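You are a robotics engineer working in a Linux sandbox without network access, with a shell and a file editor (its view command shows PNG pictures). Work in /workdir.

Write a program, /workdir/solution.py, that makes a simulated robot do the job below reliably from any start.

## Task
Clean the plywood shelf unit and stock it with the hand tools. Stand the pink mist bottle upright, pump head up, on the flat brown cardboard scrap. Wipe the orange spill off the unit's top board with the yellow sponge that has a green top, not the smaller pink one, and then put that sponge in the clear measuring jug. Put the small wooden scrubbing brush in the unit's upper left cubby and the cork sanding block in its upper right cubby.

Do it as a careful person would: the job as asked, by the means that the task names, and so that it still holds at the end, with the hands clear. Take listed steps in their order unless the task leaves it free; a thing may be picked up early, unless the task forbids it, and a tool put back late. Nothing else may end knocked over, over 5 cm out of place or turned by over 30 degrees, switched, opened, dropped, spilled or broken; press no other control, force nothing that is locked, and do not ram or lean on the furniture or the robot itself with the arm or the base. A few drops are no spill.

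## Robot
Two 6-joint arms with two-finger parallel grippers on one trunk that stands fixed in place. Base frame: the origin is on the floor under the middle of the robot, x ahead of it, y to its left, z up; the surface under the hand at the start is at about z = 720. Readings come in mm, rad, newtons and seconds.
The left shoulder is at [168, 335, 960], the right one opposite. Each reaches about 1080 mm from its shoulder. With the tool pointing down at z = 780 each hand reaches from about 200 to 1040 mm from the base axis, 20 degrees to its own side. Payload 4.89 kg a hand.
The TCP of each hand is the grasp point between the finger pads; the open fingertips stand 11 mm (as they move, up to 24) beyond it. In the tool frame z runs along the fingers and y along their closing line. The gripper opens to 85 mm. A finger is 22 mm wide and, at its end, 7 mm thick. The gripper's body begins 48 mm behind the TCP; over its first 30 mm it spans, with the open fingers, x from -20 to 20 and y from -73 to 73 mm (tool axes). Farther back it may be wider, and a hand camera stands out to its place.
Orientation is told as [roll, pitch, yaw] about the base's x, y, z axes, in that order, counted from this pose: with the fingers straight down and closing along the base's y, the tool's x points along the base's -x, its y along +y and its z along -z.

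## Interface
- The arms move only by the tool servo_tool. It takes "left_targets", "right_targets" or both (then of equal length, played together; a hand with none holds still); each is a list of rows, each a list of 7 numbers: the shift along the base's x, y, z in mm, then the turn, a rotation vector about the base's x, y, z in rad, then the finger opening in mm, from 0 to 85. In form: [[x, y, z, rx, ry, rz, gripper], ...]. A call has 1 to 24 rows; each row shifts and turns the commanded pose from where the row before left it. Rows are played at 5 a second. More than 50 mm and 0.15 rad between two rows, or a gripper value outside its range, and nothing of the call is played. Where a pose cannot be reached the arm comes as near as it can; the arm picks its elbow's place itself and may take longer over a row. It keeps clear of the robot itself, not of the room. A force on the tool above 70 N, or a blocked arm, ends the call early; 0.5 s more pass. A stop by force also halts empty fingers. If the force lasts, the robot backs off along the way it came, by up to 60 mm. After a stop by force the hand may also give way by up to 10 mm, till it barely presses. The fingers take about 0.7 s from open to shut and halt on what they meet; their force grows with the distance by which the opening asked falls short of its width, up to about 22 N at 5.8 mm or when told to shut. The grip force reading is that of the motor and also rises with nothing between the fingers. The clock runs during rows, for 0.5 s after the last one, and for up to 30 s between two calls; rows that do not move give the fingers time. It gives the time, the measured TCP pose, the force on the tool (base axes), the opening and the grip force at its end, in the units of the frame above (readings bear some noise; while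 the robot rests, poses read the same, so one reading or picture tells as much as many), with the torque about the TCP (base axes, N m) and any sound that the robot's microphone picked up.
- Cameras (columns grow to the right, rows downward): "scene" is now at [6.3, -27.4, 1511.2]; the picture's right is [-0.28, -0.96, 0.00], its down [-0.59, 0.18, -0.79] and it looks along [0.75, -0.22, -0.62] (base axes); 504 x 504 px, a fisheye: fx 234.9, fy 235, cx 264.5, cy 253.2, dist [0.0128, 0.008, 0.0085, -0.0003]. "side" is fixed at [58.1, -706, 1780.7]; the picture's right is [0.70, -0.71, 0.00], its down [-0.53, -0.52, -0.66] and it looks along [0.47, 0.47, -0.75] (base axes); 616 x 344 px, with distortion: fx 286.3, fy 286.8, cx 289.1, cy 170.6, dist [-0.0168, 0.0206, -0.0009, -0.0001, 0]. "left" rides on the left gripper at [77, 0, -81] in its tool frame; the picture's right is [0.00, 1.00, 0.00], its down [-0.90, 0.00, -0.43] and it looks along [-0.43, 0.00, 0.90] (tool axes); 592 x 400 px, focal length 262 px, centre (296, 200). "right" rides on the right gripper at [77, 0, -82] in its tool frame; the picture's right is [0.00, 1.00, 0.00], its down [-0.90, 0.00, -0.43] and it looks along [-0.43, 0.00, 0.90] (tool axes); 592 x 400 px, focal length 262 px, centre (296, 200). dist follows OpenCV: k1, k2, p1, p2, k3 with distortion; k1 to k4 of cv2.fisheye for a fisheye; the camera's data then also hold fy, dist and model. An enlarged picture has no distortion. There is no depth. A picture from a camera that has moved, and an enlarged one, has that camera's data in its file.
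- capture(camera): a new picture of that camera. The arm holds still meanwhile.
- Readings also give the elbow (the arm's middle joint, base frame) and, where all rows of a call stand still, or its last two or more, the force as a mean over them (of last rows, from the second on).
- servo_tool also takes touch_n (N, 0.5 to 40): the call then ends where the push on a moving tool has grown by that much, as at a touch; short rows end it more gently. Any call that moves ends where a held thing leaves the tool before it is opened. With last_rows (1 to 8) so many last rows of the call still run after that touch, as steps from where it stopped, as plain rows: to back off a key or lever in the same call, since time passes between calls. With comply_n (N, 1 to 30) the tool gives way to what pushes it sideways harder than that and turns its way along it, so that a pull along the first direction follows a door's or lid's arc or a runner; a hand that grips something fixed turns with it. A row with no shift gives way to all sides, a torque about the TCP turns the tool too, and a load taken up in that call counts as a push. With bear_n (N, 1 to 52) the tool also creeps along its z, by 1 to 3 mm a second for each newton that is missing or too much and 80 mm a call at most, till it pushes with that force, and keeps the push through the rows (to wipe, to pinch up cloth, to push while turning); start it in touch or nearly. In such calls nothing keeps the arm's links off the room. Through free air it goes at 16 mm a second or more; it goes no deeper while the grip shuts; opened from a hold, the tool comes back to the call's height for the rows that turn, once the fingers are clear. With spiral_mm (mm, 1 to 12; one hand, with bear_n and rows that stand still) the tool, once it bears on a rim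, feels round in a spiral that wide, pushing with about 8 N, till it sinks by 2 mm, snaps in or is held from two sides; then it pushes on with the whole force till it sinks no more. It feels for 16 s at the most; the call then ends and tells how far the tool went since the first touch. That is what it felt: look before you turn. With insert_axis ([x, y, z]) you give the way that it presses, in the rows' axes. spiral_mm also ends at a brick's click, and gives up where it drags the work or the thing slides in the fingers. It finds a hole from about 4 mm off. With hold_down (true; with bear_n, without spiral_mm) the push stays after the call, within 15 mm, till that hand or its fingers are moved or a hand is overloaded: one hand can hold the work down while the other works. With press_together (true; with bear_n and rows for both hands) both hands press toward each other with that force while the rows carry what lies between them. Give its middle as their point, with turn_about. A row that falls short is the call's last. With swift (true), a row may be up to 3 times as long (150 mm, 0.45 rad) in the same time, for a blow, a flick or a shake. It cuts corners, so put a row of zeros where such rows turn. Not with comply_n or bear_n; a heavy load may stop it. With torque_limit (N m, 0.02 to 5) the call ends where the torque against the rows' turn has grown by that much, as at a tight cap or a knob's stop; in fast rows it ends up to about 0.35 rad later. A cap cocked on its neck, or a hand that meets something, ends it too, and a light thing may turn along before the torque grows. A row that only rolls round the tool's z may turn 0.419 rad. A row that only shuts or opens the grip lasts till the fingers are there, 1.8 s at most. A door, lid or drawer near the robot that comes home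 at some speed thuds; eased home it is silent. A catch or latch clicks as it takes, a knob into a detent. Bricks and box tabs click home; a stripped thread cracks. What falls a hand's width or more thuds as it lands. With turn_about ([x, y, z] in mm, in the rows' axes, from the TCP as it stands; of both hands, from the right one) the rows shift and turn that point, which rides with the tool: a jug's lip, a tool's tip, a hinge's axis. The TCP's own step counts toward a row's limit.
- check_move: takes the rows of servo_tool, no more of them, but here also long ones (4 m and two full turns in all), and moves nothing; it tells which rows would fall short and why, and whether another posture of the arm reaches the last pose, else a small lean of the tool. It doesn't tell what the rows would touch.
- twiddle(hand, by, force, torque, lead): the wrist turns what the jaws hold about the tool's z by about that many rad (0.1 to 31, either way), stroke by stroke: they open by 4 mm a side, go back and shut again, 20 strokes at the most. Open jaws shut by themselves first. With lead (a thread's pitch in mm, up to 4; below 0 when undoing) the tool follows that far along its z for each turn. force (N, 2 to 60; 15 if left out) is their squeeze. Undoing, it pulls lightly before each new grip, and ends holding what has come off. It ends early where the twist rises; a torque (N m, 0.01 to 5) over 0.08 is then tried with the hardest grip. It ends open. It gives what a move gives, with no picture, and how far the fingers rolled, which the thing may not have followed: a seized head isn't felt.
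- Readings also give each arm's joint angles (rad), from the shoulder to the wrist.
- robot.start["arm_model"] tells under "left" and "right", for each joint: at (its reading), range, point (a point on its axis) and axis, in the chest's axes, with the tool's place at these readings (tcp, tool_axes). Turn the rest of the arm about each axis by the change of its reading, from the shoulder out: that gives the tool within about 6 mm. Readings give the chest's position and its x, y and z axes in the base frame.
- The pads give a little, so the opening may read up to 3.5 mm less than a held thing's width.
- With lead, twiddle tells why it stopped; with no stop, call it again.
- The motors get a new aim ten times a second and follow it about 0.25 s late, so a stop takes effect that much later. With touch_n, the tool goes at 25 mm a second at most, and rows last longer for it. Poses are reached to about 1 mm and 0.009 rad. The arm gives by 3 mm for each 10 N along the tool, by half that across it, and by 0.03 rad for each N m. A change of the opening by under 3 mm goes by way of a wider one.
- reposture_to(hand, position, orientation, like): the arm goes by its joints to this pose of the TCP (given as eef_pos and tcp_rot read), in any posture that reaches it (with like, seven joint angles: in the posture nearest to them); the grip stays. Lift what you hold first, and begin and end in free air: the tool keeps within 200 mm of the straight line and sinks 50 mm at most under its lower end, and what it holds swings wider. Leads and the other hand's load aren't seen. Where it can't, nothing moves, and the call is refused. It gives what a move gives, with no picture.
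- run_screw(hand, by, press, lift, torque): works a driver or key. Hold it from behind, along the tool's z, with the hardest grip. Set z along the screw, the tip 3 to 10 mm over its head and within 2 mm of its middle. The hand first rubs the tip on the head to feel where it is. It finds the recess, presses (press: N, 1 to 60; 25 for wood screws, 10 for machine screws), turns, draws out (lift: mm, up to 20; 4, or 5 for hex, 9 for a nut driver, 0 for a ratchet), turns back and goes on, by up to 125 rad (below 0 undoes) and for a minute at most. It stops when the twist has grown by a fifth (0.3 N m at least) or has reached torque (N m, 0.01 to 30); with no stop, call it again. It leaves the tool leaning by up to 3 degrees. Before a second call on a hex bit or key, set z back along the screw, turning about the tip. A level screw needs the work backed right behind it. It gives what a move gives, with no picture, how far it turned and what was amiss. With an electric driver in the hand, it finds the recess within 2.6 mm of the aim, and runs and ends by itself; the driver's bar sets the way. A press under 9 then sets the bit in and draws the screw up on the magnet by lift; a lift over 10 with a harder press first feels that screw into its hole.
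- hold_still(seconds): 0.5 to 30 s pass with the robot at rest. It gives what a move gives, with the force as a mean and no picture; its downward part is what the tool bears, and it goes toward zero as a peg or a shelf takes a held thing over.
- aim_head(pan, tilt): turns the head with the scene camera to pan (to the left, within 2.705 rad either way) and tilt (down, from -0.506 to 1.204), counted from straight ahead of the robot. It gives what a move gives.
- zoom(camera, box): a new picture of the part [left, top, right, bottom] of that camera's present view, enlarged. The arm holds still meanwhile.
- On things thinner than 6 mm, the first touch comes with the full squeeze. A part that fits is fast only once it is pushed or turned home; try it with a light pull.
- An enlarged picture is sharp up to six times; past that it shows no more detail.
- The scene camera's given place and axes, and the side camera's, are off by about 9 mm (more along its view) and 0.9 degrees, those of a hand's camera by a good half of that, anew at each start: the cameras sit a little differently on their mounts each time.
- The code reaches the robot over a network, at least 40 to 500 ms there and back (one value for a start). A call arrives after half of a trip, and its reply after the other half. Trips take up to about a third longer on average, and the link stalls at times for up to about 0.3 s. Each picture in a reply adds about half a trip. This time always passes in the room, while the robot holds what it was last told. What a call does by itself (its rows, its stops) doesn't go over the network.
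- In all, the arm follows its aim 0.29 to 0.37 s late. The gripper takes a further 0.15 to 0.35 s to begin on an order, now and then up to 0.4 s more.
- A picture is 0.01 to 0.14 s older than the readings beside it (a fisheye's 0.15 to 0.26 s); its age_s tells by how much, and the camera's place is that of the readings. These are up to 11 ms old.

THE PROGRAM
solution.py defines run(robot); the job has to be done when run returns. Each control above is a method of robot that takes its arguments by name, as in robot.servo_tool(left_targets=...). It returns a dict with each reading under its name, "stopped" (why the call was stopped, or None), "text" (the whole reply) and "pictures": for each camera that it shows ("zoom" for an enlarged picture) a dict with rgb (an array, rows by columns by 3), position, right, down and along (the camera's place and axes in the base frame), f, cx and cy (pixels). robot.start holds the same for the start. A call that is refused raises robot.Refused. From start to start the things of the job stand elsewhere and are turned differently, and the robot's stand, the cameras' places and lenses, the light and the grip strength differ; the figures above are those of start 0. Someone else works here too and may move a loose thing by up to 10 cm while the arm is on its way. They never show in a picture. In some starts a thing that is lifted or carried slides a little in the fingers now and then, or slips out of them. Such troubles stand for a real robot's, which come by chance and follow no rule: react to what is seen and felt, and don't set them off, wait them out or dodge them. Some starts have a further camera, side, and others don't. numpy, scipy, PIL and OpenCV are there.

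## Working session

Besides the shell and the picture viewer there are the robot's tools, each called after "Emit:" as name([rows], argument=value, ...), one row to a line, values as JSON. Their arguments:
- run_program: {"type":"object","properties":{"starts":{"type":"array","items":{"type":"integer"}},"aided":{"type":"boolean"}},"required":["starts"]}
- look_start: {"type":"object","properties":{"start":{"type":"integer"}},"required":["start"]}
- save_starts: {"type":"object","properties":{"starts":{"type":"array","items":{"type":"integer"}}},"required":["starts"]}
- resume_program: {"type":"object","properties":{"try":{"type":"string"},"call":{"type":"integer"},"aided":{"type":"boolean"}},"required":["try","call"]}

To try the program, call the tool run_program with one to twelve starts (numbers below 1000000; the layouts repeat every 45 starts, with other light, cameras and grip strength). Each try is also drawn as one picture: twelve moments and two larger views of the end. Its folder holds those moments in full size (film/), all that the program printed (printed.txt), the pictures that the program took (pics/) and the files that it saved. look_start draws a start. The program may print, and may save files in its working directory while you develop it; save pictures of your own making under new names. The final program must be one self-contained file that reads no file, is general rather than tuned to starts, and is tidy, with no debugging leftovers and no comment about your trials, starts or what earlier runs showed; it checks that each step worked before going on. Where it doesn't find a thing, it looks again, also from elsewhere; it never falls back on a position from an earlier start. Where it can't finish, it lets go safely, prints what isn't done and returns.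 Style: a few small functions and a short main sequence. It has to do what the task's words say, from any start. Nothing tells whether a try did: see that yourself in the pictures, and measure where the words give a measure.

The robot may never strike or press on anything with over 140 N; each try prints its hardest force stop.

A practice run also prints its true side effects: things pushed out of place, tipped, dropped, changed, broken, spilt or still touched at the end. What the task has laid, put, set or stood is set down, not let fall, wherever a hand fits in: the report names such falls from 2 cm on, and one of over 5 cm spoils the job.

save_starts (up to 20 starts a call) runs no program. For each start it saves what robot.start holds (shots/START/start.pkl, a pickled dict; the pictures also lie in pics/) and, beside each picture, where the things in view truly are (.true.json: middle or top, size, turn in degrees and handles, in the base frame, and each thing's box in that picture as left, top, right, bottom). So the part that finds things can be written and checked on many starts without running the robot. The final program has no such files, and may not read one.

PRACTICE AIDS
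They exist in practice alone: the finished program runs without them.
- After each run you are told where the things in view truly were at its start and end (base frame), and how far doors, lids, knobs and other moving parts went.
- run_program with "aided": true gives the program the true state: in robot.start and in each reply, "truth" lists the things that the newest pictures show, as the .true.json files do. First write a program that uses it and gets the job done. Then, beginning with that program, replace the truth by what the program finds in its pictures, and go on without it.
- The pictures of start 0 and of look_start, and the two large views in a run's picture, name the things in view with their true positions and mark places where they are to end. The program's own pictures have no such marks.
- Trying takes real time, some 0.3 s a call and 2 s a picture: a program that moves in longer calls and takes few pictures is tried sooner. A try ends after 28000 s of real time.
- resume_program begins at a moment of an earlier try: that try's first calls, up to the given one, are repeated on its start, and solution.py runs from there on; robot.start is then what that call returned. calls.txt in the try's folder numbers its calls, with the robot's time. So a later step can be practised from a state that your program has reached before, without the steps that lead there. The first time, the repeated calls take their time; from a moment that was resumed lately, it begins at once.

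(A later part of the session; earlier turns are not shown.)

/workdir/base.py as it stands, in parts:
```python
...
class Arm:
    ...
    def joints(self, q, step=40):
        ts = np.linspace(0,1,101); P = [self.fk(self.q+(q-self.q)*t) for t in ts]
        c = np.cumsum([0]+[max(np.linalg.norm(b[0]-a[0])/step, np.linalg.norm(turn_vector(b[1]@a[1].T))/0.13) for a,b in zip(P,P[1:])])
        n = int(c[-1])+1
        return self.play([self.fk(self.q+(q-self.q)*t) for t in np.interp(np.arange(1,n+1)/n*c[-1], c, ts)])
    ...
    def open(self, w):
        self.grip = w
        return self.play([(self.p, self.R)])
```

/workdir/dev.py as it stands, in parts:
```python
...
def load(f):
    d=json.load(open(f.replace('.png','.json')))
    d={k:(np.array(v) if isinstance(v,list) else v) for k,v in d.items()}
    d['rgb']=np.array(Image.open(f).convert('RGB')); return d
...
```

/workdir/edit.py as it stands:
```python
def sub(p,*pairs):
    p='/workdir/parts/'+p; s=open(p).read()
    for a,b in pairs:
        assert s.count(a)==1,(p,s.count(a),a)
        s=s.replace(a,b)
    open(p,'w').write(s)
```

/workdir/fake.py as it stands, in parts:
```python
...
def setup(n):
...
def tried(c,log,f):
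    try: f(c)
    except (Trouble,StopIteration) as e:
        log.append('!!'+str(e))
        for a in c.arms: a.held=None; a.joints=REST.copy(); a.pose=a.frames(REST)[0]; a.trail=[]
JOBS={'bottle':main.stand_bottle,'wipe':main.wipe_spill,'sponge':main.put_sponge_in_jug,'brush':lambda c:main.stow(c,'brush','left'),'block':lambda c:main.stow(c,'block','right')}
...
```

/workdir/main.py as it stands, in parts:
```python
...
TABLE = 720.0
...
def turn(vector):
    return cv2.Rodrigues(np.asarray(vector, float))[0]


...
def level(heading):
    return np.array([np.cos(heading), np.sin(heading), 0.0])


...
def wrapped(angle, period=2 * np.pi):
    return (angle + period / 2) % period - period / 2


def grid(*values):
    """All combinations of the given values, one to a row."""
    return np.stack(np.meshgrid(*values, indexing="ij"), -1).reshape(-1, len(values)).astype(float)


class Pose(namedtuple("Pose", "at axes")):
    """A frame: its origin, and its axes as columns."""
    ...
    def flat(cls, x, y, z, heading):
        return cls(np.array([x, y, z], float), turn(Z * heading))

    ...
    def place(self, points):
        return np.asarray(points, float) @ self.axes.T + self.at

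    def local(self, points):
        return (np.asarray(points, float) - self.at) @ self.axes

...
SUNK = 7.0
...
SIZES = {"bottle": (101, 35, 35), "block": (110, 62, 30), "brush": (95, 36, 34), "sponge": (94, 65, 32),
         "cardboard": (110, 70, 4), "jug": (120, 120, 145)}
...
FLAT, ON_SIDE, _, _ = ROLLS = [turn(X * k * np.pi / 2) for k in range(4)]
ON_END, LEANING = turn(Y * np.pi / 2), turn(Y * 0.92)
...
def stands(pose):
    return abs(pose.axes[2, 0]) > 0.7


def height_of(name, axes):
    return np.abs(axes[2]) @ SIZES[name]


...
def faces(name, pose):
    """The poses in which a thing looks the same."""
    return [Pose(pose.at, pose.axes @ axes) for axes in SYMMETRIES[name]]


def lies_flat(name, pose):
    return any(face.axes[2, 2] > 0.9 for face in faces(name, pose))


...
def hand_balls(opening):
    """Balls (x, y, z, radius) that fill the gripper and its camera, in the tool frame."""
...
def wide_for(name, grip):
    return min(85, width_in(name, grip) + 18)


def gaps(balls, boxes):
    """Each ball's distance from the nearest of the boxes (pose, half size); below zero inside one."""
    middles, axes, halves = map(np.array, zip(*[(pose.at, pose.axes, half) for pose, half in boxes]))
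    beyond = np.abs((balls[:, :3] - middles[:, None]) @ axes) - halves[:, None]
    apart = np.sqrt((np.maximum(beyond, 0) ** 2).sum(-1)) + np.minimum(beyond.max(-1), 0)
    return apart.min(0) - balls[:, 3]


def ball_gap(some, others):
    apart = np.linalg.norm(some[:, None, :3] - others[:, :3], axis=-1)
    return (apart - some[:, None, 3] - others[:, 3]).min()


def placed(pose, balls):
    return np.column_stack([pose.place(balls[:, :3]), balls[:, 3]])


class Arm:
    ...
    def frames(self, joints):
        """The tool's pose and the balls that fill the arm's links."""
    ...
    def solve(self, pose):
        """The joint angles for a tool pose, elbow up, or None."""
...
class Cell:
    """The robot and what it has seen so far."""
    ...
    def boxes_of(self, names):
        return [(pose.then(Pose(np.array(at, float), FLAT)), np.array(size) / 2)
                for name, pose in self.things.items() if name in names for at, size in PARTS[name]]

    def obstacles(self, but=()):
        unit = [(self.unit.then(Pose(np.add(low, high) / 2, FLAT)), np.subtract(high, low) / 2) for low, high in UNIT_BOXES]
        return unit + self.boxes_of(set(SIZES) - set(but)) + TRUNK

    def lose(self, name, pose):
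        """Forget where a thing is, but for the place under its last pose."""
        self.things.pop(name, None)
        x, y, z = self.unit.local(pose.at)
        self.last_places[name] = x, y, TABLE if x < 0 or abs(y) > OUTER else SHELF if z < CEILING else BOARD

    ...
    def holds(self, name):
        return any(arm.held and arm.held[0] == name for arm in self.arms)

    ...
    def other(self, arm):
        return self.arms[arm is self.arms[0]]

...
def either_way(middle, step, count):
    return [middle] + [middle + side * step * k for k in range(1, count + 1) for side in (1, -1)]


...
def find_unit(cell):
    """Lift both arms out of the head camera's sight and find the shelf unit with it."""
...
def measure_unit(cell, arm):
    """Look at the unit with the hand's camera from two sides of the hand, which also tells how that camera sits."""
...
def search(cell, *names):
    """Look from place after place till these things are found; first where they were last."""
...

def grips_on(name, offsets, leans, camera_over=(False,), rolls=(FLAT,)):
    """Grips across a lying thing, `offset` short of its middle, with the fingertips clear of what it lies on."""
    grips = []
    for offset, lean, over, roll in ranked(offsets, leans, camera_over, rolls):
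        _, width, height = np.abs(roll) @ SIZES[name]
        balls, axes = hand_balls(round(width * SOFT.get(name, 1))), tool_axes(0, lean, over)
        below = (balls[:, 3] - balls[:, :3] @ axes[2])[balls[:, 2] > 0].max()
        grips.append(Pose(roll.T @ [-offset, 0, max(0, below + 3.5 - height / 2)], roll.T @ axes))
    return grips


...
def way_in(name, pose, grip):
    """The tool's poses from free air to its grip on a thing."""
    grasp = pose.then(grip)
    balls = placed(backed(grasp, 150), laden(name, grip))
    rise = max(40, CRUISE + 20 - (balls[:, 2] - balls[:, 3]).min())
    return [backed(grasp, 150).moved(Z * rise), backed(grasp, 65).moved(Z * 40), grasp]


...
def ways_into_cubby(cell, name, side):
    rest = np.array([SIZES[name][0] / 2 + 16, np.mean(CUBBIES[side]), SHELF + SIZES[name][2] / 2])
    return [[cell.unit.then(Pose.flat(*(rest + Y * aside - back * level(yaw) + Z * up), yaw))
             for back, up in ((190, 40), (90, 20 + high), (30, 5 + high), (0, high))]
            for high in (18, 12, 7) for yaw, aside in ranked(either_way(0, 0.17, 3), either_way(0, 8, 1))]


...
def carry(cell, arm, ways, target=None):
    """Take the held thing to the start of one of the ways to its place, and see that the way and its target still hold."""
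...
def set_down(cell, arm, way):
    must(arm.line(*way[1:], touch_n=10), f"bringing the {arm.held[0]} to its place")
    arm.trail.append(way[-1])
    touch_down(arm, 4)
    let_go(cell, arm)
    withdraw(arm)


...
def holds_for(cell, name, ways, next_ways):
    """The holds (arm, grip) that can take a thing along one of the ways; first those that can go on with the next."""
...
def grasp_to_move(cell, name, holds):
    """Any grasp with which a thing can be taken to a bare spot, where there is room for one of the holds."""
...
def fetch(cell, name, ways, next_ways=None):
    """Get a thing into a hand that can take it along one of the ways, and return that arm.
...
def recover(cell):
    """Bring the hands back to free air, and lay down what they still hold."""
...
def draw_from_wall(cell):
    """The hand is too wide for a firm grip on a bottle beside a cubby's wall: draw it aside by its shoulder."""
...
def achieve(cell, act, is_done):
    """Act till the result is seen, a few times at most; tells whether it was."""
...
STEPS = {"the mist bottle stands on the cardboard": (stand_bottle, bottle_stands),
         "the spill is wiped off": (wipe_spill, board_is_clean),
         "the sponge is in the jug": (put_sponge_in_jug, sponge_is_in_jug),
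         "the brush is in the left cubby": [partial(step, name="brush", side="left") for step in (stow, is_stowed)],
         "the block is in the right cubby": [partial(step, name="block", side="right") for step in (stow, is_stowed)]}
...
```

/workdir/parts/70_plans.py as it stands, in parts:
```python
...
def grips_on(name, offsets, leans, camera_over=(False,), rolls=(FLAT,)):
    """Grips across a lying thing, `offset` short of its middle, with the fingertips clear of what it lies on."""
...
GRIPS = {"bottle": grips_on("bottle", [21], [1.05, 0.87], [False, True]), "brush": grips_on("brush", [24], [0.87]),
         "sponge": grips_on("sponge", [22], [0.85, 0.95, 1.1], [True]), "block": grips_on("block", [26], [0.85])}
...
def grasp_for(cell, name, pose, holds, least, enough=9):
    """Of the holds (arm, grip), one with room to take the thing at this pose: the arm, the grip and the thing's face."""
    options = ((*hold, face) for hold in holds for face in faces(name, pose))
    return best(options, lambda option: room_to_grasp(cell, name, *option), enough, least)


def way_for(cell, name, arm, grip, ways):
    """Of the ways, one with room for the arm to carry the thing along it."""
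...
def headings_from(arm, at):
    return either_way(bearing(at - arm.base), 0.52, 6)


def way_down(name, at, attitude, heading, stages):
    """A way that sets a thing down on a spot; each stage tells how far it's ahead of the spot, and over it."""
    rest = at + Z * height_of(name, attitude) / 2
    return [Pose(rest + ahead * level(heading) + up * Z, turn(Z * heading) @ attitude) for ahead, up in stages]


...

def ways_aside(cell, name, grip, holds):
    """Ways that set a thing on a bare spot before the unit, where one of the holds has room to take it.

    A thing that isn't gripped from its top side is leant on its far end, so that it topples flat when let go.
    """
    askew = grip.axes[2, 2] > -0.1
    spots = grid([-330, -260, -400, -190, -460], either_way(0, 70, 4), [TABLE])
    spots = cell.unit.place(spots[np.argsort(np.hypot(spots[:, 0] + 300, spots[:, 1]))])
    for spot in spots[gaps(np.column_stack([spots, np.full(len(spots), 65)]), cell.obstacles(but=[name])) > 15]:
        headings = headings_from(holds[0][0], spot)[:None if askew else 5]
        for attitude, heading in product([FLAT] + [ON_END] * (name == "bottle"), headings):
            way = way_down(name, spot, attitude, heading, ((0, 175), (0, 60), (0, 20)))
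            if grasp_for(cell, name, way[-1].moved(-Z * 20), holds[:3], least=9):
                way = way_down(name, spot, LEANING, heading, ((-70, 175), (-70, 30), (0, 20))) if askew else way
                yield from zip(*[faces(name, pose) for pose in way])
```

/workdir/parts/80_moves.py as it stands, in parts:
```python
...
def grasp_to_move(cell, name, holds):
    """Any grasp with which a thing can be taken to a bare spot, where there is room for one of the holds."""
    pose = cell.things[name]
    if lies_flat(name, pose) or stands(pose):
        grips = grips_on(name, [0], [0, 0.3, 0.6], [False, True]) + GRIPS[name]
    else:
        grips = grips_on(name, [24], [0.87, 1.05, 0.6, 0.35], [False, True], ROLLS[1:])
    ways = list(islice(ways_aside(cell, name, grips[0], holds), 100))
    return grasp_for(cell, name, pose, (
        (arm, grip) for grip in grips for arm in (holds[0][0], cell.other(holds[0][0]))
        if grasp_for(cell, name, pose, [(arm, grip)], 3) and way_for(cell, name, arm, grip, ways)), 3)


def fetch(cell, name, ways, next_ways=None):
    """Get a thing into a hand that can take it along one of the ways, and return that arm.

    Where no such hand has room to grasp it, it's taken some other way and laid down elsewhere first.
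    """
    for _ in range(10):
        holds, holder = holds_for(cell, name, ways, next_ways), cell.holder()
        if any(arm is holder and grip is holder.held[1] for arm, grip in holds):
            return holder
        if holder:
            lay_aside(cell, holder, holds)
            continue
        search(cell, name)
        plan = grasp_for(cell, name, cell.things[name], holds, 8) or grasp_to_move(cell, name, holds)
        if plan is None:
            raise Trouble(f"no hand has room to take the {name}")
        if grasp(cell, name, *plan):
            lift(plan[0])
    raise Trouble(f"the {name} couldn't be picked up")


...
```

View /workdir/runs/024_start52/film.png

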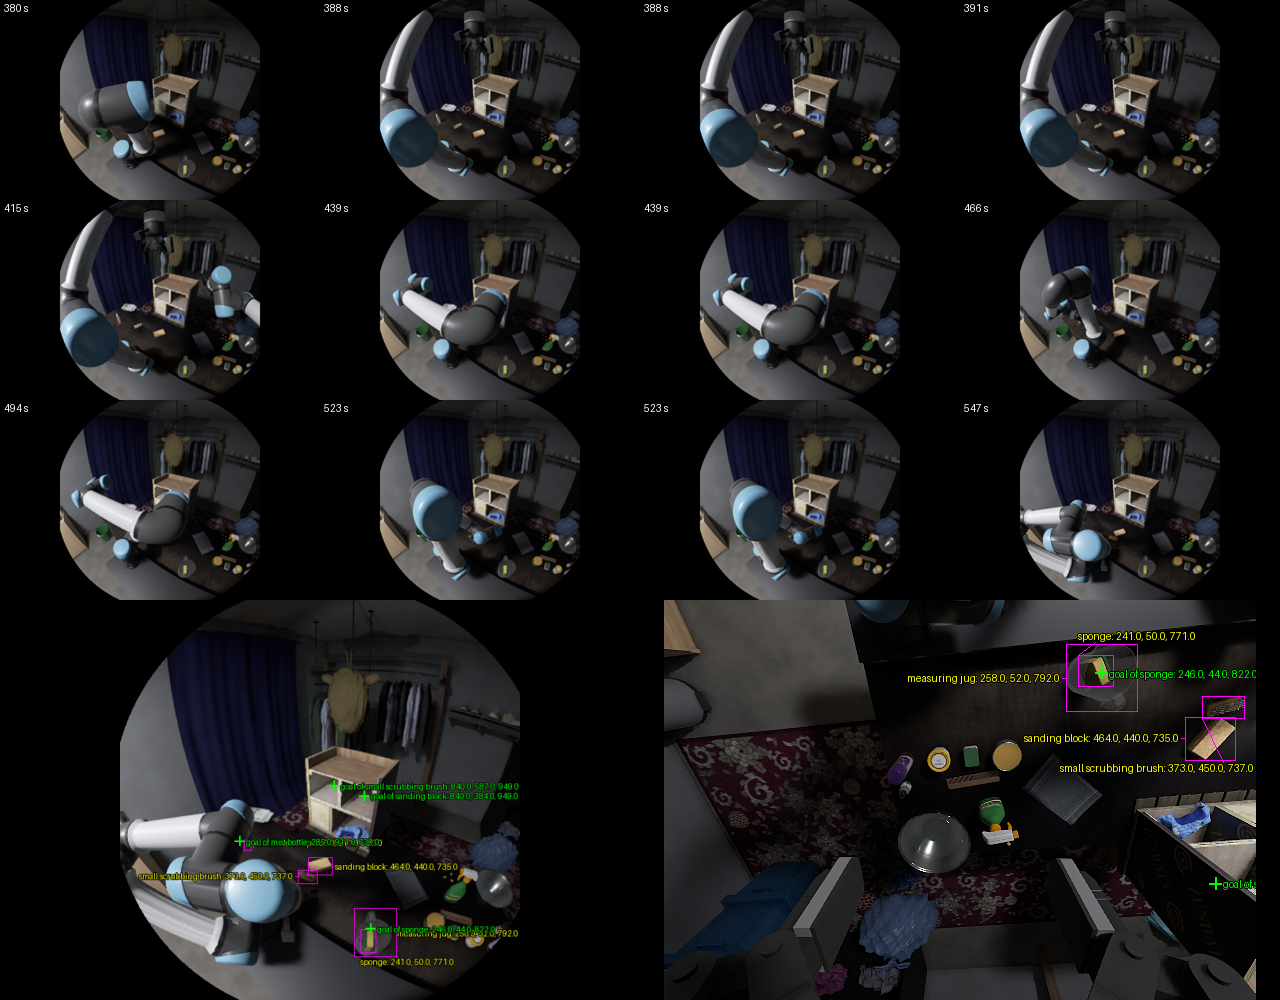

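```bash
cd /workdir && python - <<'E'
from edit import sub
s=open('parts/70_plans.py').read(); i=s.index('def ways_aside')
s=s[:i]+'''def ways_aside(cell, name, grip, holds):
    """Ways that set a thing on a bare spot before the unit, where one of the holds has room to take it.

    A thing that lay rolled over is leant on its far end if the grip allows it, so that it topples flat when let go.
    """
    roll = min(ROLLS, key=lambda roll: roll[2] @ grip.axes[:, 2])
    topples = roll is not FLAT and grip.axes[0, 2] > 0.3
    spots = grid([-330, -260, -400, -190, -460], either_way(0, 70, 4), [TABLE])
    spots = cell.unit.place(spots[np.argsort(np.hypot(spots[:, 0] + 300, spots[:, 1]))])
    for spot in spots[gaps(np.column_stack([spots, np.full(len(spots), 65)]), cell.obstacles(but=[name])) > 15]:
        headings = headings_from(holds[0][0], spot)[:5 if roll is FLAT else None]
        for attitude, heading in product([FLAT] + [ON_END] * (name == "bottle"), headings):
            if grasp_for(cell, name, way_down(name, spot, attitude, heading, [(0, 0)])[0], holds[:3], least=9):
                if topples:
                    way = way_down(name, spot, LEANING, heading, ((-70, 175), (-70, 30), (0, 20)))
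                else:
                    way = way_down(name, spot, attitude @ roll, heading, ((0, 175), (0, 60), (0, 20)))
                yield from zip(*[faces(name, pose) for pose in way])
'''
open('parts/70_plans.py','w').write(s)
s=open('parts/80_moves.py').read(); i=s.index('    pose = cell.things[name]\n    if lies_flat'); j=s.index('def fetch')
s=s[:i]+'''    pose, both = cell.things[name], [False, True]
    if lies_flat(name, pose) or stands(pose):
        grips = grips_on(name, [0], [0, 0.3, 0.6], both) + GRIPS[name] + grips_on(name, [18, 32], [0, 0.3, 0.6], both)
    else:
        grips = (grips_on(name, [24, 32], [0.87, 1.05, 0.6, 0.35], both, ROLLS[1:])
                 + grips_on(name, [0, 18, 32], [0, 0.25], both, ROLLS[1:]))
    return grasp_for(cell, name, pose, (
        (arm, grip) for grip in grips for arm in (holds[0][0], cell.other(holds[0][0]))
        if grasp_for(cell, name, pose, [(arm, grip)], 3)
        and way_for(cell, name, arm, grip, islice(ways_aside(cell, name, grip, holds), 100))), 3)


'''+s[j:]
open('parts/80_moves.py','w').write(s)
E
./build.sh; cat > /tmp/t8.py <<'E'
import sys; sys.path.insert(0,'/workdir')
from fake import *
c,log=setup(7); c.things['bottle']=Pose(c.things['cardboard'].at+Z*52,ON_END); del c.things['sponge']
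c.things['block']=Pose.flat(464,440,735,np.radians(-32)); c.things['brush']=Pose(np.array([373,450,737.]),turn(Z*np.radians(-77))@ROLLS[2])
t=time.time(); tried(c,log,JOBS['brush']); print(log,time.time()-t)
E
OMP_NUM_THREADS=1 python -W ignore /tmp/t8.py &  OMP_NUM_THREADS=1 timeout 560 python -W ignore fake.py tip 3 7 8 12 27 28 29 > /tmp/f2.txt 2>&1; sed 's/toppled/T/g; s/up12//g; s/bru://g; s/blo://g; s/spo://g' /tmp/f2.txt
```

```text
['bru:l50', 'toppled', 'bru:l50', 'up12'] 2.0513174533843994
3 !!no hand has room to take the brush 2s | r50 T r50  2s | r20o T r49  2s | r50 T r49o 2s | !!no hand has room to take the sponge 0s | r41o  1s
7 l34 T l50  2s | l0 l50 T l50  9s | l50 T l49  2s | l50 T l49o 1s | l41 0s | l41o  1s
8 !!no hand has room to take the brush 2s | l50 T l50  3s | r50o T r0 l49  3s | r34 T r0 r49o 3s | r41 1s | r41o  1s
12 r50 T l50  2s | l0 r50 T r50  25s | l50 T l49  3s | r50o T r49o 1s | r41 1s | r41o  1s
27 l50o T l50  3s | r50 T l50  4s | l34 T l49  4s | r0 l50 T r0 l49o 9s | l41 0s | l41o  1s
28 l34 T l0 l50  4s | l0 l50 T l50  13s | l50 T l49  2s | l34 T l49o 2s | l41 0s | l41o  1s
29 l34 T l50  3s | l0 l50 T l50  14s | l50 T r49  3s | r34 T l49o 3s | r41 0s | l41o  1s
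```

```bash
cd /workdir && cat > t_drop.py <<'E'
"""things dropped at random places: is there a plan?"""
from fake import *
import collections
S=collections.Counter()
for n in map(int,sys.argv[1:]):
    rng=np.random.default_rng(n)
    for name in ('brush','brush','block','sponge','bottle')*2:
        c,log=setup(n); p=c.things[name]; card=c.things['cardboard']
        if name!='bottle': c.things['bottle']=Pose(card.at+Z*52,ON_END)
        if name in('brush','block'): del c.things['sponge']
        if name=='block': del c.things['brush']
        att=ROLLS[rng.integers(3)] if name=='brush' else FLAT
        a=c.unit.local((card if name=='bottle' else p).at)[:2]; b=np.array([-150,0.])
        while True:
            uv=a+(b-a)*rng.uniform(0,1)**2+rng.normal(0,60,2)
            q=Pose(c.unit.place([*uv,TABLE+height_of(name,att)/2]),turn(Z*rng.uniform(0,7))@att)
            pts=q.place(grid(*[np.linspace(-s/2,s/2,7) for s in SIZES[name]]))
            if uv[0]>-520 and gaps(np.column_stack([pts,np.zeros(len(pts))]),[b_ for b_ in c.obstacles(but=[name,'cardboard'])]).min()>0: break
        c.things[name]=q
        ways={'brush':lambda c,a:ways_into_cubby(c,'brush','left'),'block':lambda c,a:ways_into_cubby(c,'block','right'),'sponge':ways_over_spill,'bottle':ways_onto_cardboard}[name]
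        t=time.time(); holds=holds_for(c,name,ways,None); r='direct' if grasp_for(c,name,q,holds,8) else 'relay' if grasp_to_move(c,name,holds) else 'NONE'
        S[name,r]+=1
        if r=='NONE':
            near={k:round(gaps(np.column_stack([pts,np.zeros(len(pts))]),c.boxes_of([k])).min()) for k in c.things if k!=name}
            print(n,name,'z%.0f'%att[2,2],uv.round(),'h%.0f'%np.degrees(wrapped(q.heading-c.unit.heading,np.pi)),q.at[:2].round(),{k:v for k,v in near.items() if v<80},'%.0fs'%(time.time()-t),flush=True)
print(sorted(S.items()))
E
(OMP_NUM_THREADS=1 timeout 570 python -W ignore t_drop.py $(seq 0 2 29) > /tmp/r1.txt 2>&1 &); OMP_NUM_THREADS=1 timeout 560 python -W ignore t_drop.py $(seq 1 2 29) > /tmp/r2.txt 2>&1; sleep 10; cat /tmp/r1.txt /tmp/r2.txt
```

```text
14 bottle z1 [-353.  285.] h-67 [497. 322.] {'cardboard': 0} 1s
20 bottle z1 [-301.  303.] h-37 [289. 558.] {'cardboard': 0} 1s
22 bottle z1 [-344.  243.] h88 [456. 430.] {'cardboard': 0} 1s
28 bottle z1 [-107.  147.] h-11 [465. 655.] {'cardboard': 0} 1s
[(('block', 'direct'), 21), (('block', 'relay'), 9), (('bottle', 'NONE'), 4), (('bottle', 'direct'), 12), (('bottle', 'relay'), 14), (('brush', 'direct'), 6), (('brush', 'relay'), 54), (('sponge', 'direct'), 15), (('sponge', 'relay'), 15)]
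9 bottle z1 [-179.  126.] h12 [721. 113.] {'cardboard': 9, 'block': 74} 0s
9 bottle z1 [-169.  160.] h90 [731. 147.] {'cardboard': 0} 0s
19 bottle z1 [-189.  154.] h19 [661. 191.] {'cardboard': 0} 1s
21 bottle z1 [-500.  363.] h-6 [300. 550.] {'cardboard': 0} 1s
29 bottle z1 [-443.   84.] h84 [457. 271.] {'cardboard': 15, 'brush': 52, 'block': 14} 1s
[(('block', 'direct'), 23), (('block', 'relay'), 7), (('bottle', 'NONE'), 5), (('bottle', 'direct'), 9), (('bottle', 'relay'), 16), (('brush', 'direct'), 10), (('brush', 'relay'), 50), (('sponge', 'direct'), 11), (('sponge', 'relay'), 19)]
```

```bash
cd /workdir && python - <<'E'
from edit import sub
sub('70_plans.py',
('rolls=(FLAT,)):\n    """Grips across a lying thing, `offset` short of its middle, with the fingertips clear of what it lies on."""',
 'rolls=(FLAT,), clear=3.5):\n    """Grips across a lying thing, `offset` short of its middle, with the fingertips `clear` of what it lies on."""'),
('below + 3.5 - height','below + clear - height'))
s=open('parts/80_moves.py').read(); i=s.index('    if lies_flat(name, pose) or'); j=s.index('    return grasp_for(cell, name, pose, (')
s=s[:i]+'''    if lies_flat(name, pose) or stands(pose):
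        rolls, grips = [FLAT], grips_on(name, [0], [0, 0.3, 0.6], both) + GRIPS[name]
    else:
        rolls, grips = ROLLS[1:], grips_on(name, [24, 32], [0.87, 1.05, 0.6, 0.35], both, ROLLS[1:])
    grips += grips_on(name, [0, 18, 32], [0, 0.25], both, rolls, clear=9)
'''+s[j:]
open('parts/80_moves.py','w').write(s)
E
./build.sh
cat > exp_tip.py <<'E'
"""puts each thing into an awkward state first, then lets the program do that step"""
import sys; sys.path.insert(0,'/workdir')
import main, exp_run
from main import *
def tip(cell,name,attitude,spots):
    def ways(cell,arm):
        return [way_down(name,s,attitude,h,((-70,175),(-70,30),(0,20)) if abs(attitude[2,0])>.1 else ((0,175),(0,60),(0,20))) for s in spots for h in headings_from(arm,s)]
    arm=main.fetch(cell,name,ways); way=main.carry(cell,arm,ways); main.set_down(cell,arm,way)
    cell.lose(name,way[-1]); exp_run.log('SABOTAGED',name)
def free(cell,name):
    spots=cell.unit.place(grid([-330,-260,-400],either_way(0,70,3),[TABLE]))
    return spots[gaps(np.column_stack([spots,np.full(len(spots),65)]),cell.obstacles(but=[name]))>25][:4]
def short(robot):
    cell=main.Cell(robot); find_unit(cell)
    for arm in cell.arms: measure_unit(cell,arm)
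    search(cell,*SIZES); S=list(STEPS.values()); k=int(abs(cell.unit.at[0]))%2
    def t(f,*a):
        try: f(cell,*a)
        except Trouble as e: exp_run.log('SABOTAGE FAILED',e); recover(cell)
    draw_from_wall(cell)
    t(tip,'bottle',FLAT,[cell.things['cardboard'].place([20*k,28*k,2])]); main.achieve(cell,*S[0])
    t(tip,'sponge',turn(Y*.55)@ON_SIDE,free(cell,'sponge')); main.achieve(cell,*S[1]); main.achieve(cell,*S[2])
    t(tip,'brush',turn(Y*.7)@ON_SIDE,free(cell,'brush')); main.achieve(cell,*S[3])
    t(tip,'block',turn(Y*.55)@ON_SIDE,free(cell,'block')); main.achieve(cell,*S[4])
main.run=short; exp_run.LIMIT=480
run=exp_run.run
E
cp exp_tip.py solution.py; OMP_NUM_THREADS=1 timeout 560 python -W ignore t_drop.py 14 20 22 28 9 19 21 29
```

```text
21 bottle z1 [-500.  363.] h-6 [300. 550.] {'cardboard': 0} 0s
[(('block', 'direct'), 13), (('block', 'relay'), 3), (('bottle', 'NONE'), 1), (('bottle', 'direct'), 2), (('bottle', 'relay'), 13), (('brush', 'direct'), 5), (('brush', 'relay'), 27), (('sponge', 'direct'), 6), (('sponge', 'relay'), 10)]
```

Emit:
run_program(starts=[58,59,61], aided=true)

```text
start 58: the program ran to its end; ended at 938 s after 374 calls; force stops 0; side effects: none; picture: runs/025_start58/film.png
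truly, at the start (base frame, mm): mist bottle middle [805.0, 707.0, 966.0], turned -46.0 degrees; cardboard scrap middle [580.0, 536.0, 722.0], turned -91.0 degrees; sponge middle [730.0, 164.0, 736.0]; measuring jug middle [882.0, 233.0, 792.0], turned -44.0 degrees; small scrubbing brush middle [468.0, 404.0, 737.0], turned 160.0 degrees; upper left cubby top [886.0, 726.0, 949.0], turned -45.0 degrees; sanding block middle [550.0, 273.0, 735.0], turned -66.0 degrees; upper right cubby top [1030.0, 583.0, 949.0], turned -45.0 degrees
truly, at the end (base frame, mm): mist bottle middle [579.0, 536.0, 778.0], turned 103.0 degrees; cardboard scrap middle [580.0, 536.0, 722.0], turned -90.0 degrees; sponge middle [862.0, 246.0, 771.0]; measuring jug middle [882.0, 233.0, 792.0], turned -44.0 degrees; small scrubbing brush middle [829.0, 671.0, 966.0], turned -135.0 degrees; upper left cubby top [886.0, 726.0, 949.0], turned -45.0 degrees; sanding block middle [983.0, 534.0, 964.0], turned -135.0 degrees; upper right cubby top [1030.0, 583.0, 949.0], turned -45.0 degrees; thin top board middle [956.0, 656.0, 1114.0], turned -45.0 degrees; plywood shelf unit middle [958.0, 658.0, 951.0], turned -45.0 degrees; striped rag middle [950.0, 558.0, 755.0], its own corners [[867.0, 537.0, 731.0], [1014.0, 484.0, 739.0], [948.0, 560.0, 739.0], [855.0, 588.0, 739.0]], 27% lying open; mist button middle [579.0, 536.0, 860.0], slid to -0.0 (shut 0.0, open 5.0); pump head middle [579.0, 536.0, 792.0], turned 103.0 degrees; plywood drawer middle [854.0, 731.0, 777.0], slid to 0.0 (shut 0.0, open 190.0)
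truly, parts that move: mist button slides from 0 (shut) to 5 (open) mm: -0 at the start, -0 to -0 on the way, -0 at the end; plywood drawer slides from 0 (shut) to 190 (open) mm: 0 at the start, 0 to 0 on the way, 0 at the end
220 Trouble: the fingers didn't close on the brush as planned
282 Trouble: the brush couldn't be picked up

start 59: the program ran to its end; ended at 929 s after 366 calls; force stops 0; side effects: none; picture: runs/025_start59/film.png
truly, at the start (base frame, mm): mist bottle middle [919.0, 181.0, 966.0], turned -91.0 degrees; cardboard scrap middle [559.0, 310.0, 722.0], turned -32.0 degrees; sponge middle [486.0, -155.0, 736.0]; measuring jug middle [385.0, -356.0, 792.0], turned -32.0 degrees; small scrubbing brush middle [525.0, 142.0, 737.0], turned -144.0 degrees; upper left cubby top [990.0, 137.0, 949.0], turned -90.0 degrees; sanding block middle [526.0, 1.0, 735.0], turned 145.0 degrees; upper right cubby top [990.0, -66.0, 949.0], turned -90.0 degrees
truly, at the end (base frame, mm): mist bottle middle [560.0, 311.0, 778.0], turned 77.0 degrees; cardboard scrap middle [559.0, 310.0, 722.0], turned -32.0 degrees; sponge middle [370.0, -354.0, 771.0]; measuring jug middle [385.0, -356.0, 792.0], turned -32.0 degrees; small scrubbing brush middle [913.0, 140.0, 966.0], turned 180.0 degrees; upper left cubby top [990.0, 137.0, 949.0], turned -90.0 degrees; sanding block middle [918.0, -63.0, 964.0], turned 0.0 degrees; upper right cubby top [990.0, -66.0, 949.0], turned -90.0 degrees; thin top board middle [990.0, 37.0, 1114.0], turned -90.0 degrees; plywood shelf unit middle [993.0, 37.0, 951.0], turned -90.0 degrees; striped rag middle [917.0, -27.0, 755.0], its own corners [[843.0, 16.0, 731.0], [909.0, -125.0, 739.0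], [917.0, -25.0, 739.0], [870.0, 61.0, 739.0]], 27% lying open; plywood drawer middle [971.0, 163.0, 777.0], slid to 0.0 (shut 0.0, open 190.0)
truly, parts that move: mist button slides from 0 (shut) to 5 (open) mm: -0 at the start, -0 to -0 on the way, -0 at the end; plywood drawer slides from 0 (shut) to 190 (open) mm: 0 at the start, 0 to 0 on the way, 0 at the end
107 Trouble: lifting the bottle: stopped in row 12 (left hand): the held thing left the tool; the commanded pose is now the measured one
254 Trouble: lifting the brush: stopped in row 12 (left hand): the held thing left the tool; the commanded pose is now the measured one
293 Trouble: lifting the brush: stopped in row 9 (left hand): the held thing left the tool; the commanded pose is now the measured one

start 61: the program ran to its end; ended at 645 s after 277 calls; force stops 0; side effects: none; picture: runs/025_start61/film.png
truly, at the start (base frame, mm): mist bottle middle [628.0, 814.0, 966.0], turned -46.0 degrees; cardboard scrap middle [111.0, 694.0, 722.0], turned -126.0 degrees; sponge middle [689.0, 372.0, 736.0]; measuring jug middle [685.0, -23.0, 792.0], turned -84.0 degrees; small scrubbing brush middle [371.0, 421.0, 737.0], turned 84.0 degrees; upper left cubby top [709.0, 833.0, 949.0], turned -45.0 degrees; sanding block middle [502.0, 371.0, 735.0], turned -145.0 degrees; upper right cubby top [853.0, 689.0, 949.0], turned -45.0 degrees
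truly, at the end (base frame, mm): mist bottle middle [107.0, 695.0, 741.0], turned -101.0 degrees; cardboard scrap middle [111.0, 694.0, 722.0], turned -126.0 degrees; sponge middle [680.0, -7.0, 771.0]; measuring jug middle [685.0, -23.0, 792.0], turned -84.0 degrees; small scrubbing brush middle [656.0, 779.0, 966.0], turned 45.0 degrees; upper left cubby top [709.0, 833.0, 949.0], turned -45.0 degrees; sanding block middle [737.0, 537.0, 735.0], turned 156.0 degrees; upper right cubby top [853.0, 689.0, 949.0], turned -45.0 degrees
truly, parts that move: mist button slides from 0 (shut) to 5 (open) mm: -0 at the start, -0 to -0 on the way, -0 at the end; plywood drawer slides from 0 (shut) to 190 (open) mm: 0 at the start, 0 to 0 on the way, 0 at the end; spray cleaner trigger turns from 0 (shut) to 20 (open) degrees: -0 at the start, -0 to -0 on the way, -0 at the end
77 Trouble: no hand has room to take the bottle
79 Trouble: no hand has room to take the bottle
81 Trouble: no hand has room to take the bottle
83 Trouble: no hand has room to take the bottle
247 Trouble: lifting the block: stopped in row 16 (left hand): the held thing left the tool; the commanded pose is now the measured one
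267 Trouble: the left arm didn't arrive (stopped in row 24 (left hand): the held thing left the tool; the commanded pose is now the measured one)
273 Trouble: no hand has room to take the block
275 Trouble: no hand has room to take the block
```

```bash
cd /workdir && echo == 58; sed -n '8,200p' runs/025_start58/log.txt | grep -v "INHAND" | cut -c1-130 | head -120
```

```text
== 58
 45  86s locate #8 bottle shift2 s0.98,0.7 err[1, 1, 0] 0deg tilt90
 48  93s grasp bottle left lean69 -> True 35mm 32N
 55 108s locate #10 bottle shift2 s0.91,1.0 err[0, 1, 1] 0deg tilt90
 60 118s locate #11 bottle shift1 s0.90,1.0 err[1, 0, 1] 0deg tilt90
 62 123s locate #12 bottle shift1 s0.86,1.0 err[1, 1, 1] 0deg tilt90
 65 130s grasp bottle left lean60 -> True 35mm 32N
 71 151s touch_down after 14mm 35mm
 73 155s SABOTAGED bottle
 76 160s locate #15 bottle new s0.85,1.0 err[2, -1, -4] 2deg tilt94
 80 168s locate #16 bottle shift5 s0.88,0.5 err[2, -5, -4] 0deg tilt94
 82 174s locate #17 bottle shift2 s0.86,0.3 err[4, -6, -4] 0deg tilt94
 85 182s grasp bottle left lean14 -> True 35mm 33N
 91 200s touch_down after 22mm 35mm
 97 210s locate #20 bottle shift3 s0.79,1.0 err[3, -3, 1] 0deg tilt90
 99 215s locate #21 bottle shift3 s0.86,1.0 err[1, -1, 1] 0deg tilt90
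102 223s grasp bottle left lean50 -> True 35mm 32N
107 237s locate #23 cardboard shift0 s0.80,1.0 err[0, 0, 0] 0deg tilt0
109 251s touch_down after 16mm 35mm
114 261s locate #24 bottle shift2 s0.87,1.0 err[1, 1, -4] 0deg tilt0
114 261s achieve stand_bottle True
118 269s locate #25 sponge shift1 s1.00,1.0 err[0, 0, 0] 0deg tilt
120 275s locate #26 sponge shift1 s1.00,1.0 err[0, 0, 0] 0deg tilt
123 284s grasp sponge left lean49o -> True 26mm 17N
131 321s SABOTAGE FAILED the sponge met nothing to rest on
141 355s touch_down after 8mm 25mm
148 372s spill_in #30 (233, [51.0, -24.0], [99.0, 30.0])
153 386s locate #31 sponge shift0 s1.00,1.0 err[0, 1, 0] 0deg tilt
155 392s locate #32 sponge shift1 s1.00,1.0 err[0, 1, 0] 0deg tilt
158 401s grasp sponge left lean49o -> True 26mm 16N
166 426s touch_down after 7mm 25mm
175 456s spill_in #35 clean
175 456s achieve wipe_spill True
178 462s locate #36 jug shift4 s0.82,1.0 err[-2, 2, 0] 81deg tilt0
187 487s locate #38 jug shift3 s0.86,1.0 err[-2, -1, 0] 80deg tilt0
187 487s green_in_jug #38 True
187 487s achieve put_sponge_in_jug True
191 494s locate #39 brush shift1 s0.95,1.0 err[-1, 1, 0] 0deg tilt0
193 500s locate #40 brush shift0 s0.89,1.0 err[-1, 1, 0] 0deg tilt0
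196 508s grasp brush left lean50 -> True 36mm 33N
204 540s touch_down after 24mm 36mm
206 546s SABOTAGED brush
210 554s locate #43 brush new s1.00,1.0 err[-1, -1, -1] 0deg tilt90
214 560s locate #44 brush shift2 s1.00,1.0 err[0, -1, -1] 0deg tilt90
216 565s locate #45 brush shift2 s1.00,1.0 err[1, -1, -1] 0deg tilt90
220 576s PRINT Trouble: the fingers didn't close on the brush as planned
226 584s locate #47 brush new s1.00,1.0 err[-4, -9, 0] 0deg tilt77
230 590s locate #48 brush shift81 s0.66,1.0 err[-1, 1, 0] 4deg tilt77
230 590s grasp brush left lean0 -> False 54mm 0N
234 596s locate #49 brush shift78 s0.60,1.0 err[-4, -6, 0] 10deg tilt77
234 596s grasp brush left lean90 -> False 52mm 0N
238 602s locate #50 brush shift79 s0.61,1.0 err[-1, 2, 0] 3deg tilt77
238 602s grasp brush left lean0 -> False 54mm 0N
243 614s locate #51 brush shift150 s0.99,1.0 err[-3, -12, 0] -3deg tilt77
243 614s grasp brush left lean90o -> False 52mm 0N
247 618s locate #52 brush shift79 s0.59,1.0 err[3, -7, 0] 5deg tilt77
247 618s grasp brush left lean90 -> False 52mm 0N
252 628s locate #53 brush shift80 s0.62,1.0 err[-2, 1, 0] 5deg tilt77
252 628s grasp brush left lean0 -> False 54mm 0N
256 634s locate #54 brush shift1 s0.70,1.0 err[-1, 1, 0] 5deg tilt77
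258 639s locate #55 brush shift75 s0.83,1.0 err[-5, -1, 0] 0deg tilt77
260 641s locate #56 brush shift78 s0.61,1.0 err[-4, -6, 0] 10deg tilt77
260 641s grasp brush left lean90 -> False 52mm 0N
264 646s locate #57 brush shift78 s0.60,1.0 err[-1, 1, 0] 4deg tilt77
264 646s grasp brush left lean0 -> False 54mm 0N
268 651s locate #58 brush shift1 s0.70,1.0 err[-1, 1, 0] 5deg tilt77
270 656s locate #59 brush shift1 s0.68,1.0 err[0, 1, 0] 5deg tilt77
273 665s grasp brush left lean90 -> True 34mm 33N
280 692s touch_down after 24mm 34mm
282 697s PRINT Trouble: the brush couldn't be picked up
287 704s locate #62 brush new s1.00,1.0 err[-1, 0, 0] 0deg tilt0
291 712s locate #63 brush shift1 s0.98,1.0 err[-2, 1, 0] 0deg tilt0
293 718s locate #64 brush shift0 s0.93,1.0 err[-2, 1, 0] 0deg tilt0
296 725s grasp brush left lean50 -> True 36mm 33N
303 750s touch_down after 14mm 36mm
309 764s locate #67 brush shift2 s0.93,1.0 err[0, 0, 0] 0deg tilt0
309 764s achieve brush True
314 776s locate #68 block shift1 s0.81,1.0 err[0, 1, 0] 0deg tilt0
316 782s locate #69 block shift1 s0.76,1.0 err[-1, 2, 0] 0deg tilt0
319 789s grasp block left lean49 -> True 62mm 33N
326 815s touch_down after 21mm 62mm
328 820s SABOTAGED block
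331 824s locate #72 block new s1.00,1.0 err[-1, 0, 0] 0deg tilt90
335 830s locate #73 block shift1 s0.99,1.0 err[-1, 0, 0] 0deg tilt90
337 836s locate #74 block shift0 s0.89,1.0 err[-1, 0, 0] 0deg tilt90
340 844s grasp block left lean90 -> True 36mm 31N
347 870s touch_down after 18mm 36mm
352 879s locate #77 block new s1.00,1.0 err[-1, 0, 0] 0deg tilt0
356 887s locate #78 block shift2 s0.95,1.0 err[0, -1, 0] 0deg tilt0
358 893s locate #79 block shift2 s0.90,1.0 err[2, -2, 0] 0deg tilt0
361 900s grasp block left lean49 -> True 62mm 33N
368 924s touch_down after 11mm 62mm
374 937s locate #82 block shift2 s0.82,1.0 err[0, 1, 0] 0deg tilt0
374 937s achieve block True
```

```bash
cd /workdir && echo == 61; sed -n '8,200p' runs/025_start61/log.txt | cut -c1-130 | grep -v "shift[0-3] " | head -70
```

```text
== 61
 48  90s grasp bottle left lean69 -> True 35mm 35N
 49  93s    INHAND bottle [-2, 0, -2] tilt-0 z966
 65 126s grasp bottle left lean60 -> True 36mm 35N
 66 130s    INHAND bottle [-1, 0, -2] tilt-0 z1078
 72 149s touch_down after 14mm 36mm
 74 154s SABOTAGED bottle
 77 157s locate #15 bottle new s1.00,1.0 err[4, 0, -4] 0deg tilt90
 77 157s PRINT Trouble: no hand has room to take the bottle
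 79 161s PRINT Trouble: no hand has room to take the bottle
 81 164s PRINT Trouble: no hand has room to take the bottle
 83 168s PRINT Trouble: no hand has room to take the bottle
 85 171s achieve stand_bottle False
 95 196s grasp sponge left lean49o -> True 26mm 16N
 96 200s    INHAND sponge [3, 0, -9] tilt+0 z897
101 221s    INHAND sponge [2, 3, -9] tilt+0 z758
101 221s SABOTAGE FAILED the sponge met nothing to rest on
103 225s    INHAND sponge [3, -1, -8] tilt+0 z945
109 243s touch_down after 10mm 25mm
115 255s spill_in #21 (234, [51.0, -24.0], [99.0, 30.0])
124 276s grasp sponge left lean49o -> True 27mm 15N
125 280s    INHAND sponge [5, 0, -12] tilt+0 z892
131 292s    INHAND sponge [4, 0, -7] tilt+0 z1134
131 292s touch_down after 7mm 26mm
136 317s    INHAND sponge [4, -3, -8] tilt+0 z1134
137 319s    INHAND sponge [5, 0, -12] tilt+0 z1203
140 322s spill_in #26 clean
140 322s achieve wipe_spill True
154 356s green_in_jug #29 True
154 356s achieve put_sponge_in_jug True
165 380s grasp brush left lean50 -> True 36mm 35N
166 384s    INHAND brush [1, 0, -1] tilt+0 z905
171 403s touch_down after 25mm 36mm
173 408s SABOTAGED brush
176 412s locate #34 brush new s0.98,1.0 err[3, -1, 0] -1deg tilt90
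185 430s grasp brush left lean90 -> True 34mm 35N
186 434s    INHAND brush [-2, -27, -1] tilt+5 z883
192 457s touch_down after 24mm 35mm
197 466s locate #39 brush new s1.00,1.0 err[-1, 0, 0] 0deg tilt0
206 486s grasp brush left lean50 -> True 36mm 34N
207 490s    INHAND brush [1, 0, 1] tilt-0 z908
209 496s    INHAND brush [2, 0, -3] tilt+0 z1080
213 511s touch_down after 8mm 36mm
219 523s achieve brush True
229 546s grasp block left lean49 -> True 62mm 35N
230 548s    INHAND block [36, -2, -81] tilt-0 z735
230 548s     stopped in row 9 (left hand): the held thing left the tool; the commanded pose is now the measured one 
230 548s SABOTAGE FAILED lifting the block: stopped in row 9 (left hand): the held thing left the tool; the commanded pose is now 
237 560s locate #48 block new s1.00,1.0 err[0, 0, 0] -1deg tilt0
246 578s grasp block left lean49 -> True 62mm 34N
247 582s    INHAND block [31, 1, -157] tilt-0 z735
247 582s     heard: thud / stopped in row 16 (left hand): the held thing left the tool; the commanded pose is now the measured one
247 582s PRINT Trouble: lifting the block: stopped in row 16 (left hand): the held thing left the tool; the commanded pose is now 
254 594s locate #52 block new s1.00,1.0 err[1, 0, 0] 0deg tilt0
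264 619s grasp block left lean49 -> True 62mm 35N
265 623s    INHAND block [-2, 0, -1] tilt-0 z903
267 629s    INHAND block [148, 61, -276] tilt-47 z735
267 629s     heard: thud / stopped in row 24 (left hand): the held thing left the tool; the commanded pose is now the measured one
267 629s PRINT Trouble: the left arm didn't arrive (stopped in row 24 (left hand): the held thing left the tool; the commanded pos
273 638s locate #56 block new s1.00,1.0 err[-2, -3, 0] 0deg tilt0
273 638s PRINT Trouble: no hand has room to take the block
275 642s PRINT Trouble: no hand has room to take the block
277 645s achieve block False
```

```bash
cd /workdir && cat t_show.py | head -30; cat > /tmp/t8.py <<'E'
import sys; sys.path.insert(0,'/workdir')
from fake import *
import pickle
r=pickle.load(open('/workdir/runs/025_start61/rec.pkl','rb'))
c,log=setup(16); c.unit=Pose(*r['unit']); c.things={k:Pose(*p) for k,p in r['rec'][-1]['things'].items()}
c.things['block']=Pose.flat(735,534,735,np.radians(156)); print({k:c.unit.local(p.at).round() for k,p in c.things.items()},np.degrees(c.things['block'].heading-c.unit.heading))
def terms(arm,joints,balls,boxes,floor=TABLE-SUNK):
    tool, links = arm.frames(joints); hand = placed(tool, balls); bulk = np.vstack([hand[hand[:, 3] > 12], links[12:]])
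    return np.round([gaps(hand, boxes).min(), (hand[:, 2] - hand[:, 3]).min() - floor,
                   gaps(links, boxes).min() - 12, (links[5:, 2] - links[5:, 3]).min() - max(floor, TABLE + 45),
                   ball_gap(bulk[:-8], links[5:12]) - 30, ball_gap(bulk, np.vstack([links[:5], arm.foot])) - 34,
                   ball_gap(np.vstack([bulk, links[:12]]), c.other(arm).resting_balls) - 30,(links[-2, :3] - arm.base) @ level(arm.side * joints[0])-130]).astype(int).tolist()
for name in ('bottle','block'):
  for g in grips_on(name,[0,32],[0,.5,.87],[False,True],clear=9):
    for a in c.arms:
        for f in faces(name,c.things[name]):
            if f.axes[2,2]<.9: continue
            w=way_in(name,f,g); J=[a.solve(p) for p in w]
            if any(j is not None for j in J): print(name,a.name[0],g.at.round(),'%.0f'%np.degrees(np.arccos(-g.axes[2,2])),[None if j is None else (lambda t:(min(t),int(np.argmin(t))))(terms(a,j,hand_balls(wide_for(name,g)),c.obstacles(but=[name]))) for j in J])
E
OMP_NUM_THREADS=1 python -W ignore /tmp/t8.py; grep -n "touch\|pre" runs/025_start58/calls.txt | head -3; python - <<'E'
import pickle,numpy as np,cv2
r=pickle.load(open('/workdir/runs/025_start58/rec.pkl','rb'))['rec']; q=pickle.load(open('/workdir/runs/025_start61/rec.pkl','rb'))['rec']
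ims=[r[i]['pic']['rgb'] for i in (45,46,48,60)]+[q[i]['pic']['rgb'] for i in (37,38)]
cv2.imwrite('/tmp/m.png',np.vstack([np.hstack(ims[k:k+2]) for k in (0,2,4)])[...,::-1])
for i in (46,47,60): print({k:v for k,v in r[i]['alltruth']['small scrubbing brush'].items() if k!='box'})
E
```

```text
"""t_show.py RUN name idx... : records with a thing's true outline"""
from data import *
import sys, mont
run,name=sys.argv[1:3]; idx=list(map(int,sys.argv[3:]))
r=pickle.load(open(f'runs/{run}/rec.pkl','rb')); ims=[]
for i in idx:
    x=r['rec'][i]; v=View(x['pic'],r['mounts'][x['cam']]); a=np.ascontiguousarray(x['pic']['rgb']).copy()
    t=x['alltruth'].get(NAMES[name])
    if t and name!='none':
        _,px,_=outline(v,SHAPES[name],tpose(name,t)); 
        for p in px: cv2.circle(a,(int(p[0]),int(p[1])),1,(255,0,0),-1)
    ims.append(a)
mont.mont(ims,cols=2 if len(ims)<=4 else 3,w=592 if len(ims)<=4 else 500)
{'cardboard': array([-379.,  426.,  722.]), 'bottle': array([-378.,  427.,  738.]), 'sponge': array([-476., -476.,  768.]), 'jug': array([-476., -476.,  792.]), 'brush': array([ 66.,  99., 966.]), 'block': array([ -54., -129.,  735.])} 110.7218357419477
bottle l [ 0.  0. 15.] 0 [(57, 4), (22, 5), (-16, 5)]
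bottle l [ 0.  0. 15.] 0 [(57, 4), (22, 5), (-16, 5)]
bottle l [ 0.  0. 16.] 29 [(67, 4), (61, 5), (7, 0)]
bottle l [-32.   0.  15.] 0 [(57, 4), (23, 5), (-14, 5)]
bottle l [ 0.  0. 16.] 29 [(67, 4), (61, 5), (7, 0)]
bottle l [ 0.  0. 14.] 50 [(69, 4), (71, 4), (7, 0)]
bottle l [-32.   0.  15.] 0 [(57, 4), (23, 5), (-14, 5)]
bottle l [-32.   0.  16.] 29 [(66, 4), (67, 4), (7, 0)]
bottle l [ 0.  0. 14.] 50 [(69, 4), (71, 4), (7, 0)]
bottle l [-32.   0.  16.] 29 [(66, 4), (67, 4), (7, 0)]
bottle l [-32.   0.  14.] 50 [(68, 4), (70, 4), (7, 0)]
bottle l [-32.   0.  14.] 50 [(68, 4), (70, 4), (7, 0)]
block l [ 0.  0. 13.] 0 [(1, 0), (-17, 0), (-18, 0)]
block l [ 0.  0. 13.] 0 [(1, 0), (-17, 0), (-18, 0)]
block l [ 0.  0. 13.] 0 [(1, 0), (-17, 0), (-18, 0)]
block l [ 0.  0. 13.] 0 [(1, 0), (-17, 0), (-18, 0)]
block l [ 0.  0. 14.] 29 [(-34, 2), (-46, 2), (-28, 2)]
block l [ 0.  0. 14.] 29 [(19, 0), (1, 0), (-18, 0)]
block l [-32.   0.  13.] 0 [(-10, 0), (-28, 0), (-28, 0)]
block l [-32.   0.  13.] 0 [(13, 0), (-6, 0), (-19, 0)]
block l [ 0.  0. 14.] 29 [(-34, 2), (-46, 2), (-28, 2)]
block l [ 0.  0. 14.] 29 [(19, 0), (1, 0), (-18, 0)]
block l [ 0.  0. 13.] 50 [None, None, (-49, 2)]
block l [ 0.  0. 13.] 50 [(35, 0), (12, 0), (-19, 0)]
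block l [-32.   0.  13.] 0 [(-10, 0), (-28, 0), (-28, 0)]
block l [-32.   0.  13.] 0 [(13, 0), (-6, 0), (-19, 0)]
block l [-32.   0.  14.] 29 [(-40, 2), (-49, 2), (-38, 0)]
block l [-32.   0.  14.] 29 [(26, 0), (12, 0), (-18, 0)]
block l [ 0.  0. 13.] 50 [None, None, (-49, 2)]
block l [ 0.  0. 13.] 50 [(35, 0), (12, 0), (-19, 0)]
block l [-32.   0.  14.] 29 [(-40, 2), (-49, 2), (-38, 0)]
block l [-32.   0.  14.] 29 [(26, 0), (12, 0), (-18, 0)]
block l [-32.   0.  13.] 50 [None, None, (-47, 2)]
block l [-32.   0.  13.] 50 [(46, 0), (23, 0), (-19, 0)]
block l [-32.   0.  13.] 50 [None, None, (-47, 2)]
block l [-32.   0.  13.] 50 [(46, 0), (23, 0), (-19, 0)]
{'name': 'small scrubbing brush', 'centre': [669.0, 447.0, 737.0], 'size': [95.0, 36.0, 34.0], 'yaw': -6.0, 'tilt': 77, 'foot_top_z': [716.0, 759.0]}
{'name': 'small scrubbing brush', 'centre': [669.0, 447.0, 737.0], 'size': [95.0, 36.0, 34.0], 'yaw': -6.0, 'tilt': 77, 'foot_top_z': [716.0, 759.0]}
{'name': 'small scrubbing brush', 'centre': [669.0, 447.0, 737.0], 'size': [95.0, 36.0, 34.0], 'yaw': -6.0, 'tilt': 77, 'foot_top_z': [716.0, 759.0]}
```

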